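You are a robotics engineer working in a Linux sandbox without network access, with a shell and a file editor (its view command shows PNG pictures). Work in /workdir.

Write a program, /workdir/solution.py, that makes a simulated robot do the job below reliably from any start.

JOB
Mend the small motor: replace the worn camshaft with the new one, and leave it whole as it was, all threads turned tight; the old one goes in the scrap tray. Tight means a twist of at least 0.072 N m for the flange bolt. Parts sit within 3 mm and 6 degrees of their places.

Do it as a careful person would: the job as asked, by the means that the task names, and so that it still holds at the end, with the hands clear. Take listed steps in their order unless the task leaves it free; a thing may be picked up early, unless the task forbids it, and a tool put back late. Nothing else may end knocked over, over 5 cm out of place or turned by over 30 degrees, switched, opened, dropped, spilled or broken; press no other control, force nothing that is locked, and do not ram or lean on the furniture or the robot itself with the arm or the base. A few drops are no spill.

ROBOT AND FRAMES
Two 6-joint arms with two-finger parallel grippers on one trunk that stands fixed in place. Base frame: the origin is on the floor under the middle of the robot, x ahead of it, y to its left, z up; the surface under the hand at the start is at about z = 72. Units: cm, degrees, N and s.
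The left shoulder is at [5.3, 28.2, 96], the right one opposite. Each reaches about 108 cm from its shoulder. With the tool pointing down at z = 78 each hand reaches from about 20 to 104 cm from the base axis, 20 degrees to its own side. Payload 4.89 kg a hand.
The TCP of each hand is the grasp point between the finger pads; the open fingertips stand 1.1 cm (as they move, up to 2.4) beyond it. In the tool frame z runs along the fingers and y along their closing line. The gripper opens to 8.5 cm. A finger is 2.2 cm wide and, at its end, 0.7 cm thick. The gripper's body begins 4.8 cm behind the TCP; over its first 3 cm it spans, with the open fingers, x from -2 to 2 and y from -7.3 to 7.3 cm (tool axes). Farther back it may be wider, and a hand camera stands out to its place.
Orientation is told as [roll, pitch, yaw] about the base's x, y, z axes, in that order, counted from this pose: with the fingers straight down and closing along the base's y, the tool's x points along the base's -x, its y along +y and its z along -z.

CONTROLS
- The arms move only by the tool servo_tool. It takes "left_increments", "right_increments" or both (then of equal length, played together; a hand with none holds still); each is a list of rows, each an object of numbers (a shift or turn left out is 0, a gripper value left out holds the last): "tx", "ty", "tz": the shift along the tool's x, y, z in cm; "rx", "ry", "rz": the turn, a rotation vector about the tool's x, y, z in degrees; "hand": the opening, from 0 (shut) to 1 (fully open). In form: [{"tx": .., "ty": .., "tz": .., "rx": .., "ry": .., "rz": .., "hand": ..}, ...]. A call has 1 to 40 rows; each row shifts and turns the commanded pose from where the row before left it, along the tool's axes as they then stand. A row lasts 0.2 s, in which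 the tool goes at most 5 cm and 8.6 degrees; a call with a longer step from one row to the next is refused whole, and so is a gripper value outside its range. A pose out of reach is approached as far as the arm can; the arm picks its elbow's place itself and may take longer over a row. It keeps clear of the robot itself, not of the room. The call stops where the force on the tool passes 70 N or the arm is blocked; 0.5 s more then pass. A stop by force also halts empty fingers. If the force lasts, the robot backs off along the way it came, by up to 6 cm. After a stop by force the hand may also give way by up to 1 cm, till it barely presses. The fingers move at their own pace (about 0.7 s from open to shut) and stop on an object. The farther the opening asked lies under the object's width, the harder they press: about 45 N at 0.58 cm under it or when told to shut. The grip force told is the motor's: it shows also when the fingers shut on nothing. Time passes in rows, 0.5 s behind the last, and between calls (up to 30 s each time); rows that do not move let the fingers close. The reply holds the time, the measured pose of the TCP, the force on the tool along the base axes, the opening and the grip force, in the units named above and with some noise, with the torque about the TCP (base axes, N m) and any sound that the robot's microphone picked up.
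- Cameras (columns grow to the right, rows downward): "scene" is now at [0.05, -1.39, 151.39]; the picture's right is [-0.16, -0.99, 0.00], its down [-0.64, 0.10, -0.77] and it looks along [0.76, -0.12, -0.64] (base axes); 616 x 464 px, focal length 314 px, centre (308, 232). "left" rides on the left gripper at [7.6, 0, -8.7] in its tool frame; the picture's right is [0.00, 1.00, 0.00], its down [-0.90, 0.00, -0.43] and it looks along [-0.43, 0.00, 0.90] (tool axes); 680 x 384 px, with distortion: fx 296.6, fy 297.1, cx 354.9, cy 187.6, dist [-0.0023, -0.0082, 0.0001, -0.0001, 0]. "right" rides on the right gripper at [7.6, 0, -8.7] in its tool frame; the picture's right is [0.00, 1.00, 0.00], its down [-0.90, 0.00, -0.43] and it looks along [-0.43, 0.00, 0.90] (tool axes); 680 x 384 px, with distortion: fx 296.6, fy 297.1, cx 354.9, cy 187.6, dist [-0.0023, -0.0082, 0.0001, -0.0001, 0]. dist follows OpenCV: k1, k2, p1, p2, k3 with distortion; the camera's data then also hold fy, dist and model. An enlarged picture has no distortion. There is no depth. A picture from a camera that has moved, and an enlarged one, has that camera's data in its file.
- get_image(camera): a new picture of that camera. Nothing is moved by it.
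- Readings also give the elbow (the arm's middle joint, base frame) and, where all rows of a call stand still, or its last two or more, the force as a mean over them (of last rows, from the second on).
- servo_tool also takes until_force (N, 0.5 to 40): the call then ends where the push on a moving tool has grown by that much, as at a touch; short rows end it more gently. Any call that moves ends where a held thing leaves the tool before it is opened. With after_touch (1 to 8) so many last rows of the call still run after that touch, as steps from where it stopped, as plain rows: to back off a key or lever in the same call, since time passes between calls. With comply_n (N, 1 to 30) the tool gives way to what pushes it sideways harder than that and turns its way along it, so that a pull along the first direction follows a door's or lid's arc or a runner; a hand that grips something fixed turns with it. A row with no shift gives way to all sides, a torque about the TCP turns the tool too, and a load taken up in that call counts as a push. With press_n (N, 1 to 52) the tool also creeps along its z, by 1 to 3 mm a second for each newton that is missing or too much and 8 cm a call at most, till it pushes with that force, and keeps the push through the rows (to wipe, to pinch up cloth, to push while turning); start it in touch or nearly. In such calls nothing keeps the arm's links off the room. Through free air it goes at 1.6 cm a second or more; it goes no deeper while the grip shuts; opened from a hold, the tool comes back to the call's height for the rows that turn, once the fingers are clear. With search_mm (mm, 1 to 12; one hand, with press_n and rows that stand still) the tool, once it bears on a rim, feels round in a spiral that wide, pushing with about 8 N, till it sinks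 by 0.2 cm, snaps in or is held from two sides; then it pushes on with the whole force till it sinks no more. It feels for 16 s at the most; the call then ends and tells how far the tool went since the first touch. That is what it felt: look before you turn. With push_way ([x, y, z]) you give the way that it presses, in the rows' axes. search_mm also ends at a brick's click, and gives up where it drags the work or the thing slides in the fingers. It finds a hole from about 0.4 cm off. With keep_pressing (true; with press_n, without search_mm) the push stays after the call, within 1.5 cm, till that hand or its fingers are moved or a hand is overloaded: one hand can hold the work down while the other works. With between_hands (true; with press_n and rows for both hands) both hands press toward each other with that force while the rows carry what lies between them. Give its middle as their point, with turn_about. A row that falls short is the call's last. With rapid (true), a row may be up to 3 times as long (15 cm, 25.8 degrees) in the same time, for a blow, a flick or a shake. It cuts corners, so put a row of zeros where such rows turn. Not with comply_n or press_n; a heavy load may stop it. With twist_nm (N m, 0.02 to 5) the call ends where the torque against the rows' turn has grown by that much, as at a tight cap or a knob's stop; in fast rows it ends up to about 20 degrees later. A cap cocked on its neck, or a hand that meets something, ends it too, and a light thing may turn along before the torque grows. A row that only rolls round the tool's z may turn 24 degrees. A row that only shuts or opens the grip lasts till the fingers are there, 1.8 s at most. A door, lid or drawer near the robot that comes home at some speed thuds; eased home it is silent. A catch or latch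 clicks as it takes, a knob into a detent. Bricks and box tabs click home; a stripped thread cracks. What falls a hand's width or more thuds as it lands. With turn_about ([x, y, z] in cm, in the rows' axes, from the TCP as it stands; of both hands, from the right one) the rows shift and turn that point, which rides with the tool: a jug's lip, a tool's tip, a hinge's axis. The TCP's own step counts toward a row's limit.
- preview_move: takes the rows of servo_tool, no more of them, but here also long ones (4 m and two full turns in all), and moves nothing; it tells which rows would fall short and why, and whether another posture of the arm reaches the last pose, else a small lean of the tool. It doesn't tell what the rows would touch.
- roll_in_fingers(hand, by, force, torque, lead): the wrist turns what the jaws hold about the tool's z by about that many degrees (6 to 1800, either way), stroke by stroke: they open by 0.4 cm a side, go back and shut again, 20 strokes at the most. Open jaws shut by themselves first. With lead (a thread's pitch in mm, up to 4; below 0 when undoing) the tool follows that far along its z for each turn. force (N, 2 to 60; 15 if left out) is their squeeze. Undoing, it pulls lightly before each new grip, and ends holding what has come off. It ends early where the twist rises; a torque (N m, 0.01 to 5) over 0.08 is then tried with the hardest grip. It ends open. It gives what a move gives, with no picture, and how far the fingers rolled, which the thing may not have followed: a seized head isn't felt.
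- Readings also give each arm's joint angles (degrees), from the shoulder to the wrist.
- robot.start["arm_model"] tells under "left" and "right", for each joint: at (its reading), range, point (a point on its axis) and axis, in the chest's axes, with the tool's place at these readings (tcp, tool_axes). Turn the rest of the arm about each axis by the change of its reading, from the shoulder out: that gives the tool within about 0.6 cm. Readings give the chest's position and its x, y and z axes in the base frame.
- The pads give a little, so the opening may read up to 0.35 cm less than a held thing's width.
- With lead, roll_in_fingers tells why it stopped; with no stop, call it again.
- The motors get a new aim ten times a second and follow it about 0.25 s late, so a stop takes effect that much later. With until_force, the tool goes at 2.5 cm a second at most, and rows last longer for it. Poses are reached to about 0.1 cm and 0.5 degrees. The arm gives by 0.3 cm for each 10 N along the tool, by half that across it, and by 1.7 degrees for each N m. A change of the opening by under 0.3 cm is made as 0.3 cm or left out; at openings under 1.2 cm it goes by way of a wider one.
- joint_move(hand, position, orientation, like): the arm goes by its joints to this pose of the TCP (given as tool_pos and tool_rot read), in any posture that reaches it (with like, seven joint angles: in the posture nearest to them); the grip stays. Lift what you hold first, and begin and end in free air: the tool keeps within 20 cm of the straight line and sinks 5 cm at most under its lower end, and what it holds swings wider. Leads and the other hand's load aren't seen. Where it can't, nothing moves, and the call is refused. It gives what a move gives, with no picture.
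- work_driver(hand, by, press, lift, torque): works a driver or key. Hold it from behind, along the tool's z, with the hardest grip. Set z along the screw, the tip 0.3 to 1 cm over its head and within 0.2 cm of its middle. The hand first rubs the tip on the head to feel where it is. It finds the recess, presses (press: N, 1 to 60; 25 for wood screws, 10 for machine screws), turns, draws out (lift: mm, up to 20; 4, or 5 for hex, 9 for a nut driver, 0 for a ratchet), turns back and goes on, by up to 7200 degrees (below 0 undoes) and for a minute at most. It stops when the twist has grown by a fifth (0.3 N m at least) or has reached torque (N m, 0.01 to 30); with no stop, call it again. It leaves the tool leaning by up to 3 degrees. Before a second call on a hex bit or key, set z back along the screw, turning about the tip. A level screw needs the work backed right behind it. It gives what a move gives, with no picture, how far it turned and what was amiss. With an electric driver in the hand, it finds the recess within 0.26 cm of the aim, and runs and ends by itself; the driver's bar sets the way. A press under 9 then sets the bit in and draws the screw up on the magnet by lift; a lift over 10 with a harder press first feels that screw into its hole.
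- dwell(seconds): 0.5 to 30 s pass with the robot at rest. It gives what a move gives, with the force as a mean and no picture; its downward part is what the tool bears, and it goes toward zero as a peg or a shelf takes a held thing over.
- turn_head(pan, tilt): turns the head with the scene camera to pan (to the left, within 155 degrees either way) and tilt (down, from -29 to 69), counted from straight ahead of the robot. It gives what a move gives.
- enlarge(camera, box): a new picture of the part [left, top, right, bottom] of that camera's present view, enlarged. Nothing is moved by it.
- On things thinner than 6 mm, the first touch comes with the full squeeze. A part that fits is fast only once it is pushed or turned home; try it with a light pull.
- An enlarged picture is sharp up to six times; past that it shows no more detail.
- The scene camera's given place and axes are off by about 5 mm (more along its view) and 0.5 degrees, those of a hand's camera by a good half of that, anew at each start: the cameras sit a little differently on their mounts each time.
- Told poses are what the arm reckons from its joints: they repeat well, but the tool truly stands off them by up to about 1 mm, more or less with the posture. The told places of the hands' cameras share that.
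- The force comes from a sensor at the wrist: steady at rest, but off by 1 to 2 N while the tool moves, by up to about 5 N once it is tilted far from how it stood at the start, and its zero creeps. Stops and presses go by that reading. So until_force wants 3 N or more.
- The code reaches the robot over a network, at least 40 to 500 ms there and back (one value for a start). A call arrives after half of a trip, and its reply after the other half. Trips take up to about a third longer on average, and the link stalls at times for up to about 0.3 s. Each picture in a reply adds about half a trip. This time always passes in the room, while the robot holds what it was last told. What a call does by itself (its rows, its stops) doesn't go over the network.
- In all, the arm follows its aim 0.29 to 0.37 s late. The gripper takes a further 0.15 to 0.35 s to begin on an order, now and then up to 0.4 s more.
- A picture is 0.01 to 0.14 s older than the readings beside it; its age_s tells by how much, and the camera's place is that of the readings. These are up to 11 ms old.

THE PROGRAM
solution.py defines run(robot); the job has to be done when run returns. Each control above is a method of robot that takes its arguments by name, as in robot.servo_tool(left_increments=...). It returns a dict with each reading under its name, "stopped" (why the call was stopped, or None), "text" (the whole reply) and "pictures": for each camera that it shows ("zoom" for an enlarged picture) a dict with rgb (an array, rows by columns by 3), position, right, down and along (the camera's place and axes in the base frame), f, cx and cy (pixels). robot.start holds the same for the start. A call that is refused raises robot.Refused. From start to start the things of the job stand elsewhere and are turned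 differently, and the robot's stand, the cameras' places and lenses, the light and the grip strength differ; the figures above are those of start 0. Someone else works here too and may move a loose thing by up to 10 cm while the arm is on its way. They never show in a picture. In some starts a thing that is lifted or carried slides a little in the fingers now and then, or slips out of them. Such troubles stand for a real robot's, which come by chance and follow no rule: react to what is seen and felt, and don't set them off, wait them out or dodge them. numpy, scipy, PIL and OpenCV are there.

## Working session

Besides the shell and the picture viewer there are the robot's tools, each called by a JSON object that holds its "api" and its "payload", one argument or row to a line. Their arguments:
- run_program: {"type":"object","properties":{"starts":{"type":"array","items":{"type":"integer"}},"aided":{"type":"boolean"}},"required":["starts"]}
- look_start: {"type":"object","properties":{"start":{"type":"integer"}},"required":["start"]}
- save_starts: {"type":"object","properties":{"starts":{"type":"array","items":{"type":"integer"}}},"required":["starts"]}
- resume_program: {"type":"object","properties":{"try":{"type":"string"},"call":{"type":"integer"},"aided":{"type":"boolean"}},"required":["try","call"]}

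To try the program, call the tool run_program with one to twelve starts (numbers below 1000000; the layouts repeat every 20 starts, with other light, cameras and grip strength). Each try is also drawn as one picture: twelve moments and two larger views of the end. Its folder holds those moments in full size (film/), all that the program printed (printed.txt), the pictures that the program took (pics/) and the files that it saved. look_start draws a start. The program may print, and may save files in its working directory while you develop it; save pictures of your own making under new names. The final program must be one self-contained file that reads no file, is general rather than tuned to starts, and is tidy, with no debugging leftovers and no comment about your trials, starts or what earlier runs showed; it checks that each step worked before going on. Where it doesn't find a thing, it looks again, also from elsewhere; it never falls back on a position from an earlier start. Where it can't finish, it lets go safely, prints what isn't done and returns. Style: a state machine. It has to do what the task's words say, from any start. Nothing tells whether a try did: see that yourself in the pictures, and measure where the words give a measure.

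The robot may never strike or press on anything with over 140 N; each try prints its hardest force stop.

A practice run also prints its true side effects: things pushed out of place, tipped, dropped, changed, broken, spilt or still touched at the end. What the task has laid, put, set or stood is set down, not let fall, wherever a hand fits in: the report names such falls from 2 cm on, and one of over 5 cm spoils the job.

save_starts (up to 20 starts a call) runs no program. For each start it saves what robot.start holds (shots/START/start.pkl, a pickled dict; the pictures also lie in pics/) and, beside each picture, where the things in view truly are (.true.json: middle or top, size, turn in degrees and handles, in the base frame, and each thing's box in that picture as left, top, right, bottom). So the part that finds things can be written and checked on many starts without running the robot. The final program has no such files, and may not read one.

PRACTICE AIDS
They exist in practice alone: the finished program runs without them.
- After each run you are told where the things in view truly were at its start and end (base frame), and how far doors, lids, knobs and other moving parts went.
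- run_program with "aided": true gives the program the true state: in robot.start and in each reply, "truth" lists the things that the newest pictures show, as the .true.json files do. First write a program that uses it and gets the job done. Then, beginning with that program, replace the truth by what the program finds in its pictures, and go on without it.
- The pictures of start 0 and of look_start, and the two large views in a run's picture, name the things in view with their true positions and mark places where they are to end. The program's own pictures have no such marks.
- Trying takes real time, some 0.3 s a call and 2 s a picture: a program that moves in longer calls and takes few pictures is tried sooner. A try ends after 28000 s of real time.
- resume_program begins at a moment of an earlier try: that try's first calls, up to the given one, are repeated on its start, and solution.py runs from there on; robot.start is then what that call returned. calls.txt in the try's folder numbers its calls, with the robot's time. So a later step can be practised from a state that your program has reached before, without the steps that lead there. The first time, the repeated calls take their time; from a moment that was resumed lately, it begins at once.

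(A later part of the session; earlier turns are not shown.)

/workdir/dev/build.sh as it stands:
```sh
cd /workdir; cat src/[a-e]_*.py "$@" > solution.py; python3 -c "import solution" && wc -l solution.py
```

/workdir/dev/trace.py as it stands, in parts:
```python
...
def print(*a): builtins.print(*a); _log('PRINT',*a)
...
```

{"api": "run_program", "payload": {
  "starts": [100,101,102,103,104,105,110,111,115,116,118,119]
}}

```text
start 100: the program ran to its end; ended at 1560 s after 674 calls; force stops 0; side effects: none; picture: runs/016_start100/film.png
truly, at the start (base frame, cm): new camshaft middle [75.5, -17.5, 78.7], turned 10.0 degrees; side cover middle [80.4, 5.0, 87.4], turned -90.0 degrees; flange bolt middle [72.8, 12.6, 86.1], turned -90.0 degrees; flange bolt middle [76.5, -4.1, 86.1], turned -90.0 degrees; flange bolt middle [88.0, 1.8, 86.1], turned -90.0 degrees; flange bolt middle [86.1, 14.1, 86.1], turned -90.0 degrees; scrap tray top [91.5, -23.2, 73.9], turned -90.0 degrees; small motor middle [81.5, 2.4, 82.7], turned -90.0 degrees; engine board middle [86.5, 3.0, 74.4], turned -90.0 degrees
truly, at the end (base frame, cm): side cover middle [80.4, 5.0, 87.4], turned -90.0 degrees; flange bolt middle [72.8, 12.6, 86.1], turned 10.0 degrees; flange bolt middle [76.5, -4.1, 86.1], turned -173.0 degrees; flange bolt middle [87.9, 1.8, 86.1], turned 147.0 degrees; flange bolt middle [86.1, 14.0, 86.1], turned -137.0 degrees; worn camshaft middle [91.9, -23.4, 76.5], turned -111.0 degrees; scrap tray top [91.5, -23.2, 73.9], turned -90.0 degrees
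The motor is mended.

start 101: the program ran to its end; ended at 1497 s after 686 calls; force stops 0; side effects: none; picture: runs/016_start101/film.png
truly, at the start (base frame, cm): new camshaft middle [65.5, -12.5, 78.7], turned 10.0 degrees; side cover middle [70.4, 10.0, 87.4], turned -90.0 degrees; flange bolt middle [62.8, 17.6, 86.1], turned -90.0 degrees; flange bolt middle [66.5, 0.9, 86.1], turned -90.0 degrees; flange bolt middle [78.0, 6.8, 86.1], turned -90.0 degrees; flange bolt middle [76.1, 19.1, 86.1], turned -90.0 degrees; scrap tray top [81.5, -18.2, 73.9], turned -90.0 degrees; small motor middle [71.5, 7.4, 82.7], turned -90.0 degrees; engine board middle [76.5, 8.0, 74.4], turned -90.0 degrees
truly, at the end (base frame, cm): side cover middle [70.4, 10.0, 87.4], turned -90.0 degrees; flange bolt middle [62.8, 17.6, 86.1], turned -155.0 degrees; flange bolt middle [66.6, 0.9, 86.1], turned 87.0 degrees; flange bolt middle [78.0, 6.8, 86.1], turned -90.0 degrees; flange bolt middle [76.1, 19.0, 86.1], turned 59.0 degrees; worn camshaft middle [81.7, -18.2, 76.5], turned -102.0 degrees; scrap tray top [81.5, -18.2, 73.9], turned -90.0 degrees; wire brush middle [74.0, -35.0, 74.0], turned -6.0 degrees; scrubbing brush middle [83.7, -48.0, 76.2], turned 5.0 degrees; small motor middle [71.5, 7.4, 82.7], turned -90.0 degrees; rubber mallet middle [58.0, -66.0, 74.9], turned -2.0 degrees
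The motor is mended.

start 102: the program ran to its end; ended at 1431 s after 700 calls; force stops 0; side effects: none; picture: runs/016_start102/film.png
truly, at the start (base frame, cm): new camshaft middle [70.5, -17.5, 78.7], turned 10.0 degrees; side cover middle [75.4, 5.0, 87.4], turned -90.0 degrees; flange bolt middle [67.8, 12.6, 86.1], turned -90.0 degrees; flange bolt middle [71.5, -4.1, 86.1], turned -90.0 degrees; flange bolt middle [83.0, 1.8, 86.1], turned -90.0 degrees; flange bolt middle [81.1, 14.1, 86.1], turned -90.0 degrees; scrap tray top [86.5, -23.2, 73.9], turned -90.0 degrees; wire brush middle [79.0, -40.0, 74.0], turned -6.0 degrees; scrap tray middle [86.5, -23.2, 75.1], turned -90.0 degrees; small motor middle [76.5, 2.4, 82.7], turned -90.0 degrees
truly, at the end (base frame, cm): side cover middle [75.4, 5.0, 87.4], turned -90.0 degrees; flange bolt middle [67.8, 12.6, 86.1], turned 5.0 degrees; flange bolt middle [71.5, -4.1, 86.1], turned -115.0 degrees; flange bolt middle [82.9, 1.8, 86.1], turned -116.0 degrees; flange bolt middle [81.1, 14.0, 86.1], turned -109.0 degrees; worn camshaft middle [86.9, -23.1, 76.5], turned -107.0 degrees; scrap tray top [86.5, -23.2, 73.9], turned -90.0 degrees; wire brush middle [79.0, -40.0, 74.0], turned -6.0 degrees
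The motor is mended.

start 103: the program ran to its end; ended at 1534 s after 692 calls; force stops 0; side effects: none; picture: runs/016_start103/film.png
truly, at the start (base frame, cm): new camshaft middle [70.5, -17.5, 78.7], turned 10.0 degrees; side cover middle [75.4, 5.0, 87.4], turned -90.0 degrees; flange bolt middle [67.8, 12.6, 86.1], turned -90.0 degrees; flange bolt middle [71.5, -4.1, 86.1], turned -90.0 degrees; flange bolt middle [83.0, 1.8, 86.1], turned -90.0 degrees; flange bolt middle [81.1, 14.1, 86.1], turned -90.0 degrees; scrap tray top [86.5, -23.2, 73.9], turned -90.0 degrees; small motor middle [76.5, 2.4, 82.7], turned -90.0 degrees
truly, at the end (base frame, cm): side cover middle [75.4, 5.0, 87.4], turned -90.0 degrees; flange bolt middle [67.8, 12.7, 86.1], turned 46.0 degrees; flange bolt middle [71.5, -4.1, 86.1], turned 148.0 degrees; flange bolt middle [83.0, 1.8, 86.1], turned -126.0 degrees; flange bolt middle [81.1, 14.0, 86.1], turned 152.0 degrees; worn camshaft middle [86.7, -23.4, 76.5], turned -96.0 degrees; scrap tray top [86.5, -23.2, 73.9], turned -90.0 degrees; wire brush middle [79.0, -40.0, 74.0], turned -6.0 degrees
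The motor is mended.

start 104: the program ran to its end; ended at 1132 s after 560 calls; force stops 0; side effects: none; picture: runs/016_start104/film.png
truly, at the start (base frame, cm): new camshaft middle [70.5, -17.5, 78.7], turned 10.0 degrees; side cover middle [75.4, 5.0, 87.4], turned -90.0 degrees; flange bolt middle [67.8, 12.6, 86.1], turned -90.0 degrees; flange bolt middle [71.5, -4.1, 86.1], turned -90.0 degrees; flange bolt middle [83.0, 1.8, 86.1], turned -90.0 degrees; flange bolt middle [81.1, 14.1, 86.1], turned -90.0 degrees; scrap tray top [86.5, -23.2, 73.9], turned -90.0 degrees; small motor middle [76.5, 2.4, 82.7], turned -90.0 degrees; engine board middle [81.5, 3.0, 74.4], turned -90.0 degrees
truly, at the end (base frame, cm): side cover middle [75.4, 5.0, 87.4], turned -90.0 degrees; flange bolt middle [59.2, 39.2, 72.7], turned -115.0 degrees; flange bolt middle [71.5, -4.1, 86.9], turned 178.0 degrees; flange bolt middle [83.0, 1.7, 86.1], turned -86.0 degrees; flange bolt middle [81.1, 14.0, 86.9], turned -45.0 degrees; worn camshaft middle [86.7, -23.0, 76.5], turned -106.0 degrees; scrap tray top [86.5, -23.2, 73.9], turned -90.0 degrees; wire brush middle [79.0, -40.0, 74.0], turned -6.0 degrees
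Trying to tighten the bolts: the bolt is not to be seen where it should be.
Trying to tighten the bolts: the bolt is not to be seen where it should be.
Trying to tighten the bolts: the bolt is not to be seen where it should be.
Trying to tighten the bolts: the bolt is not to be seen where it should be.
Trying to tighten the bolts: the bolt is not to be seen where it should be.
Trying to tighten the bolts: the bolt is not to be seen where it should be.
Trying to tighten the bolts: the bolt is not to be seen where it should be.
Trying to tighten the bolts: the bolt is not to be seen where it should be.
Not done: tighten the bolts.

start 105: the program ran to its end; ended at 1494 s after 674 calls; force stops 0; side effects: none; picture: runs/016_start105/film.png
truly, at the start (base frame, cm): new camshaft middle [70.5, -17.5, 78.7], turned 10.0 degrees; side cover middle [75.4, 5.0, 87.4], turned -90.0 degrees; flange bolt middle [67.8, 12.6, 86.1], turned -90.0 degrees; flange bolt middle [71.5, -4.1, 86.1], turned -90.0 degrees; flange bolt middle [83.0, 1.8, 86.1], turned -90.0 degrees; flange bolt middle [81.1, 14.1, 86.1], turned -90.0 degrees; scrap tray top [86.5, -23.2, 73.9], turned -90.0 degrees; small motor middle [76.5, 2.4, 82.7], turned -90.0 degrees; wire brush middle [79.0, -40.0, 74.0], turned -6.0 degrees; scrap tray middle [86.5, -23.2, 75.1], turned -90.0 degrees; engine board middle [81.5, 3.0, 74.4], turned -90.0 degrees
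truly, at the end (base frame, cm): side cover middle [75.4, 4.9, 87.4], turned -90.0 degrees; flange bolt middle [67.8, 12.6, 86.1], turned -112.0 degrees; flange bolt middle [71.5, -4.1, 86.1], turned 99.0 degrees; flange bolt middle [82.9, 1.7, 86.1], turned 7.0 degrees; flange bolt middle [81.1, 14.0, 86.1], turned -159.0 degrees; worn camshaft middle [86.5, -23.2, 76.5], turned -96.0 degrees; scrap tray top [86.5, -23.2, 73.9], turned -90.0 degrees; wire brush middle [79.0, -40.0, 74.0], turned -6.0 degrees
The motor is mended.

start 110: the program ran to its end; ended at 1494 s after 694 calls; force stops 0; side effects: none; picture: runs/016_start110/film.png
truly, at the start (base frame, cm): new camshaft middle [65.5, -12.5, 78.7], turned 10.0 degrees; side cover middle [70.4, 10.0, 87.4], turned -90.0 degrees; flange bolt middle [62.8, 17.7, 86.1], turned -90.0 degrees; flange bolt middle [66.5, 0.9, 86.1], turned -90.0 degrees; flange bolt middle [78.0, 6.8, 86.1], turned -90.0 degrees; flange bolt middle [76.1, 19.1, 86.1], turned -90.0 degrees; scrap tray top [81.5, -18.2, 73.9], turned -90.0 degrees; small motor middle [71.5, 7.4, 82.7], turned -90.0 degrees; engine board middle [76.5, 8.0, 74.4], turned -90.0 degrees
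truly, at the end (base frame, cm): side cover middle [70.4, 10.0, 87.4], turned -90.0 degrees; flange bolt middle [62.9, 17.7, 86.1], turned -59.0 degrees; flange bolt middle [66.6, 1.0, 86.1], turned 85.0 degrees; flange bolt middle [78.0, 6.8, 86.1], turned -7.0 degrees; flange bolt middle [76.1, 19.1, 86.1], turned -78.0 degrees; worn camshaft middle [81.9, -18.2, 76.5], turned -106.0 degrees; scrap tray top [81.5, -18.2, 73.9], turned -90.0 degrees; wire brush middle [74.0, -35.0, 74.0], turned -6.0 degrees; scrubbing brush middle [83.7, -48.0, 76.2], turned 5.0 degrees; small motor middle [71.6, 7.4, 82.7], turned -90.0 degrees; rubber mallet middle [58.0, -66.0, 74.9], turned -2.0 degrees
The motor is mended.

start 111: the program ran to its end; ended at 1560 s after 677 calls; force stops 0; side effects: none; picture: runs/016_start111/film.png
truly, at the start (base frame, cm): new camshaft middle [65.5, -12.5, 78.7], turned 10.0 degrees; side cover middle [70.4, 10.0, 87.4], turned -90.0 degrees; flange bolt middle [62.8, 17.6, 86.1], turned -90.0 degrees; flange bolt middle [66.5, 0.9, 86.1], turned -90.0 degrees; flange bolt middle [78.0, 6.8, 86.1], turned -90.0 degrees; flange bolt middle [76.1, 19.1, 86.1], turned -90.0 degrees; scrap tray top [81.5, -18.2, 73.9], turned -90.0 degrees; small motor middle [71.5, 7.4, 82.7], turned -90.0 degrees; scrap tray middle [81.5, -18.2, 75.1], turned -90.0 degrees; wire brush middle [74.0, -35.0, 74.0], turned -6.0 degrees
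truly, at the end (base frame, cm): side cover middle [70.4, 9.9, 87.4], turned -90.0 degrees; flange bolt middle [62.8, 17.6, 86.1], turned -139.0 degrees; flange bolt middle [66.5, 0.9, 86.1], turned -124.0 degrees; flange bolt middle [77.9, 6.7, 86.1], turned -144.0 degrees; flange bolt middle [76.1, 19.0, 86.1], turned 157.0 degrees; worn camshaft middle [81.8, -18.2, 76.5], turned -108.0 degrees; scrap tray top [81.5, -18.2, 73.9], turned -90.0 degrees; wire brush middle [74.0, -35.0, 74.0], turned -6.0 degrees; scrubbing brush middle [83.7, -48.0, 76.2], turned 5.0 degrees; small motor middle [71.5, 7.4, 82.7], turned -90.0 degrees; rubber mallet middle [58.0, -66.0, 74.9], turned -2.0 degrees
The motor is mended.

start 115: the program ran to its end; ended at 1414 s after 679 calls; force stops 0; side effects: none; picture: runs/016_start115/film.png
truly, at the start (base frame, cm): new camshaft middle [70.5, -22.5, 78.7], turned 10.0 degrees; side cover middle [75.4, 0.0, 87.4], turned -90.0 degrees; flange bolt middle [67.8, 7.6, 86.1], turned -90.0 degrees; flange bolt middle [71.5, -9.1, 86.1], turned -90.0 degrees; flange bolt middle [83.0, -3.2, 86.1], turned -90.0 degrees; scrap tray top [86.5, -28.2, 73.9], turned -90.0 degrees; wire brush middle [79.0, -45.0, 74.0], turned -6.0 degrees; scrap tray middle [86.5, -28.2, 75.1], turned -90.0 degrees; scrubbing brush middle [88.7, -58.0, 76.2], turned 5.0 degrees; small motor middle [76.5, -2.6, 82.7], turned -90.0 degrees
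truly, at the end (base frame, cm): side cover middle [75.4, 0.0, 87.4], turned -90.0 degrees; flange bolt middle [67.9, 7.6, 86.1], turned 172.0 degrees; flange bolt middle [71.6, -9.1, 86.1], turned -2.0 degrees; flange bolt middle [83.0, -3.2, 86.1], turned 177.0 degrees; flange bolt middle [81.1, 9.0, 86.1], turned -96.0 degrees; worn camshaft middle [86.8, -28.6, 76.5], turned -100.0 degrees; scrap tray top [86.5, -28.2, 73.9], turned -90.0 degrees; wire brush middle [79.0, -45.0, 74.0], turned -6.0 degrees
The motor is mended.

start 116: the program ran to its end; ended at 1512 s after 676 calls; force stops 0; side effects: none; picture: runs/016_start116/film.png
truly, at the start (base frame, cm): new camshaft middle [70.5, -17.5, 78.7], turned 10.0 degrees; side cover middle [75.4, 5.0, 87.4], turned -90.0 degrees; flange bolt middle [67.8, 12.6, 86.1], turned -90.0 degrees; flange bolt middle [71.5, -4.1, 86.1], turned -90.0 degrees; flange bolt middle [83.0, 1.8, 86.1], turned -90.0 degrees; flange bolt middle [81.1, 14.1, 86.1], turned -90.0 degrees; scrap tray top [86.5, -23.2, 73.9], turned -90.0 degrees; small motor middle [76.5, 2.4, 82.7], turned -90.0 degrees; engine board middle [81.5, 3.0, 74.4], turned -90.0 degrees; scrap tray middle [86.5, -23.2, 75.1], turned -90.0 degrees
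truly, at the end (base frame, cm): side cover middle [75.4, 4.9, 87.4], turned -90.0 degrees; flange bolt middle [67.8, 12.6, 86.1], turned 99.0 degrees; flange bolt middle [71.5, -4.1, 86.1], turned 153.0 degrees; flange bolt middle [83.0, 1.7, 86.1], turned -176.0 degrees; flange bolt middle [81.1, 14.0, 86.1], turned -175.0 degrees; worn camshaft middle [86.5, -23.5, 76.5], turned -107.0 degrees; scrap tray top [86.5, -23.2, 73.9], turned -90.0 degrees; wire brush middle [79.0, -40.0, 74.0], turned -6.0 degrees
The motor is mended.

start 118: the program ran to its end; ended at 1461 s after 677 calls; force stops 0; side effects: none; picture: runs/016_start118/film.png
truly, at the start (base frame, cm): new camshaft middle [65.5, -12.5, 78.7], turned 10.0 degrees; side cover middle [70.4, 10.0, 87.4], turned -90.0 degrees; flange bolt middle [62.8, 17.6, 86.1], turned -90.0 degrees; flange bolt middle [66.5, 0.9, 86.1], turned -90.0 degrees; flange bolt middle [78.0, 6.8, 86.1], turned -90.0 degrees; flange bolt middle [76.1, 19.1, 86.1], turned -90.0 degrees; scrap tray top [81.5, -18.2, 73.9], turned -90.0 degrees; wire brush middle [74.0, -35.0, 74.0], turned -6.0 degrees; scrap tray middle [81.5, -18.2, 75.1], turned -90.0 degrees; small motor middle [71.5, 7.4, 82.7], turned -90.0 degrees; scrubbing brush middle [83.7, -48.0, 76.2], turned 5.0 degrees
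truly, at the end (base frame, cm): side cover middle [70.4, 10.0, 87.4], turned -90.0 degrees; flange bolt middle [62.8, 17.7, 86.1], turned -176.0 degrees; flange bolt middle [66.5, 0.9, 86.1], turned 156.0 degrees; flange bolt middle [78.0, 6.8, 86.1], turned 4.0 degrees; flange bolt middle [76.1, 19.1, 86.1], turned -165.0 degrees; worn camshaft middle [81.7, -18.3, 76.5], turned -106.0 degrees; scrap tray top [81.5, -18.2, 73.9], turned -90.0 degrees; wire brush middle [74.0, -35.0, 74.0], turned -6.0 degrees; scrubbing brush middle [83.7, -48.0, 76.2], turned 5.0 degrees; small motor middle [71.5, 7.4, 82.7], turned -90.0 degrees; rubber mallet middle [58.0, -66.0, 74.9], turned -2.0 degrees
The motor is mended.

start 119: the program ran to its end; ended at 1766 s after 735 calls; force stops 0; side effects: none; picture: runs/016_start119/film.png
truly, at the start (base frame, cm): new camshaft middle [65.5, -22.5, 78.7], turned 10.0 degrees; side cover middle [70.4, 0.0, 87.4], turned -90.0 degrees; flange bolt middle [62.8, 7.6, 86.1], turned -90.0 degrees; flange bolt middle [66.5, -9.1, 86.1], turned -90.0 degrees; flange bolt middle [78.0, -3.2, 86.1], turned -90.0 degrees; flange bolt middle [76.1, 9.1, 86.1], turned -90.0 degrees; scrap tray top [81.5, -28.2, 73.9], turned -90.0 degrees; small motor middle [71.5, -2.6, 82.7], turned -90.0 degrees; wire brush middle [74.0, -45.0, 74.0], turned -6.0 degrees; scrap tray middle [81.5, -28.2, 75.1], turned -90.0 degrees; engine board middle [76.5, -2.0, 74.4], turned -90.0 degrees
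truly, at the end (base frame, cm): side cover middle [70.4, -0.1, 87.4], turned -90.0 degrees; flange bolt middle [62.8, 7.6, 86.1], turned -114.0 degrees; flange bolt middle [66.5, -9.1, 86.1], turned -85.0 degrees; flange bolt middle [78.0, -3.2, 86.1], turned 167.0 degrees; flange bolt middle [76.1, 9.0, 86.1], turned -82.0 degrees; worn camshaft middle [81.6, -28.2, 76.5], turned -104.0 degrees; scrap tray top [81.5, -28.2, 73.9], turned -90.0 degrees; wire brush middle [74.0, -45.0, 74.0], turned -6.0 degrees; scrap tray middle [81.5, -28.2, 75.1], turned -90.0 degrees
Trying to put the thrust collar back: the collar is no longer where it was.
The motor is mended.
```

```bash
cd /workdir; ls runs/016_start104 runs/016_start104/film; ls runs/016_start104/pics | wc -l; cat runs/016_start104/printed.txt; ls runs/016_start104/pics | grep png | tr '\n' ' '
```

```text
runs/016_start104:
calls.txt
film
film.png
pics
printed.txt
solution.py

runs/016_start104/film:
00_0s.png
01_19s.png
02_76s.png
03_116s.png
04_167s.png
05_264s.png
06_373s.png
07_578s.png
08_682s.png
09_799s.png
10_989s.png
11_1132s.png
166
Trying to tighten the bolts: the bolt is not to be seen where it should be.
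Trying to tighten the bolts: the bolt is not to be seen where it should be.
Trying to tighten the bolts: the bolt is not to be seen where it should be.
Trying to tighten the bolts: the bolt is not to be seen where it should be.
Trying to tighten the bolts: the bolt is not to be seen where it should be.
Trying to tighten the bolts: the bolt is not to be seen where it should be.
Trying to tighten the bolts: the bolt is not to be seen where it should be.
Trying to tighten the bolts: the bolt is not to be seen where it should be.
Not done: tighten the bolts.
000_left.png 000_right.png 000_scene.png 005_scene.png 006_zoom.png 008_scene.png 009_zoom.png 011_scene.png 012_zoom.png 016_right.png 020_right.png 024_right.png 029_left.png 033_left.png 037_left.png 041_zoom.png 045_zoom.png 107_zoom.png 111_zoom.png 169_zoom.png 172_zoom.png 226_zoom.png 229_zoom.png 283_left.png 286_left.png 290_left.png 307_right.png 310_right.png 313_zoom.png 316_zoom.png 321_zoom.png 336_right.png 340_zoom.png 343_zoom.png 347_zoom.png 365_right.png 368_right.png 372_right.png 375_zoom.png 379_zoom.png 382_zoom.png 385_zoom.png 388_zoom.png 393_zoom.png 403_zoom.png 409_zoom.png 412_zoom.png 415_zoom.png 418_zoom.png 422_zoom.png 426_zoom.png 431_zoom.png 441_zoom.png 447_zoom.png 450_zoom.png 455_left.png 458_left.png 462_left.png 465_left.png 471_left.png 483_left.png 488_left.png 492_left.png 495_zoom.png 498_zoom.png 554_zoom.png 557_zoom.png 560_zoom.png 563_zoom.png 568_zoom.png 571_zoom.png 575_zoom.png 578_zoom.png 582_zoom.png 585_zoom.png 589_zoom.png 592_zoom.png 596_zoom.png 600_zoom.png 604_zoom.png 607_zoom.png 611_zoom.png 614_zoom.png 
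```

View /workdir/runs/016_start104/film.png

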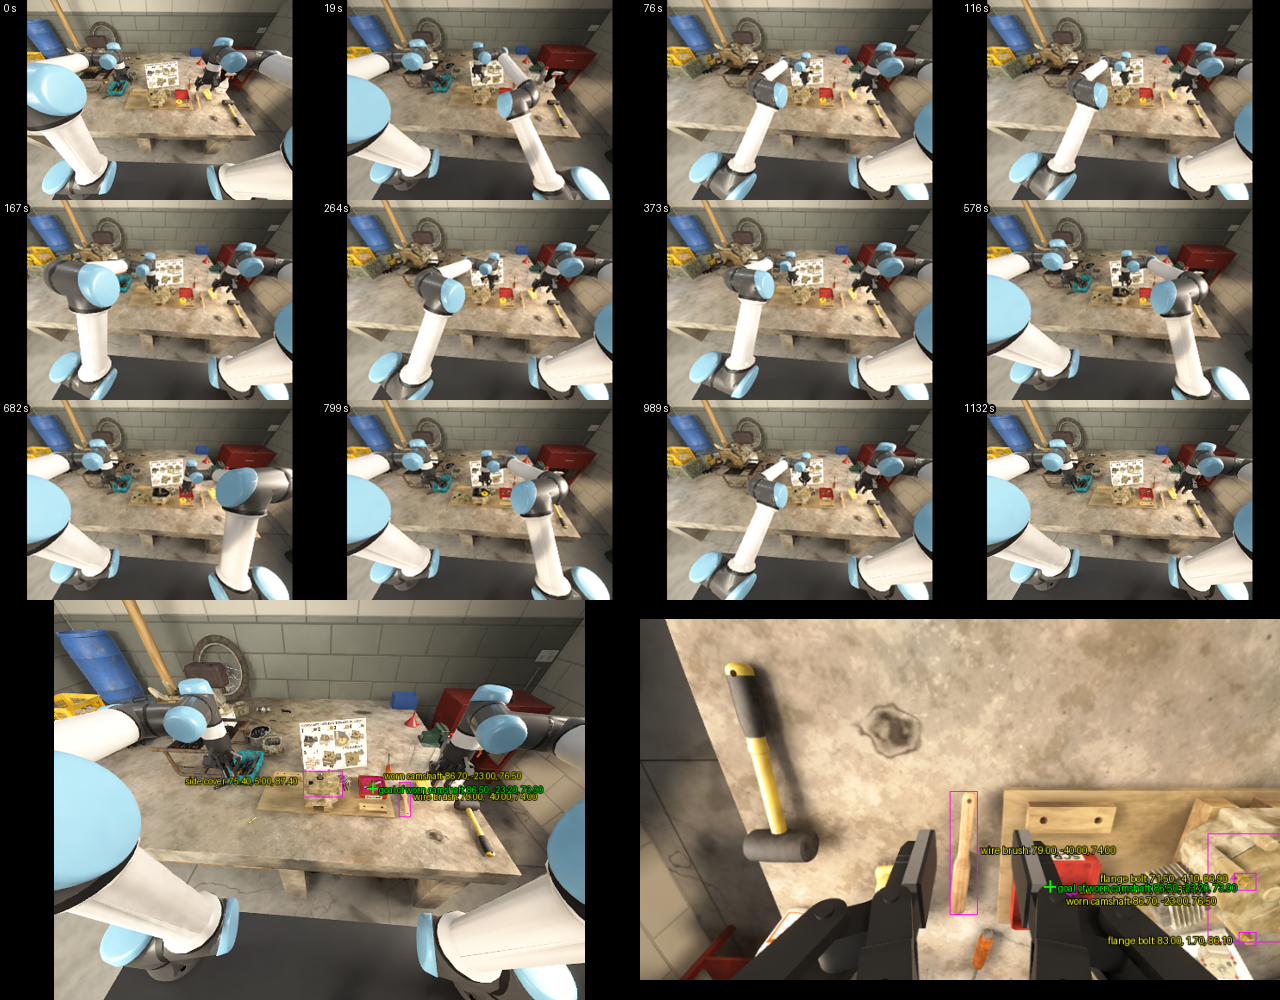

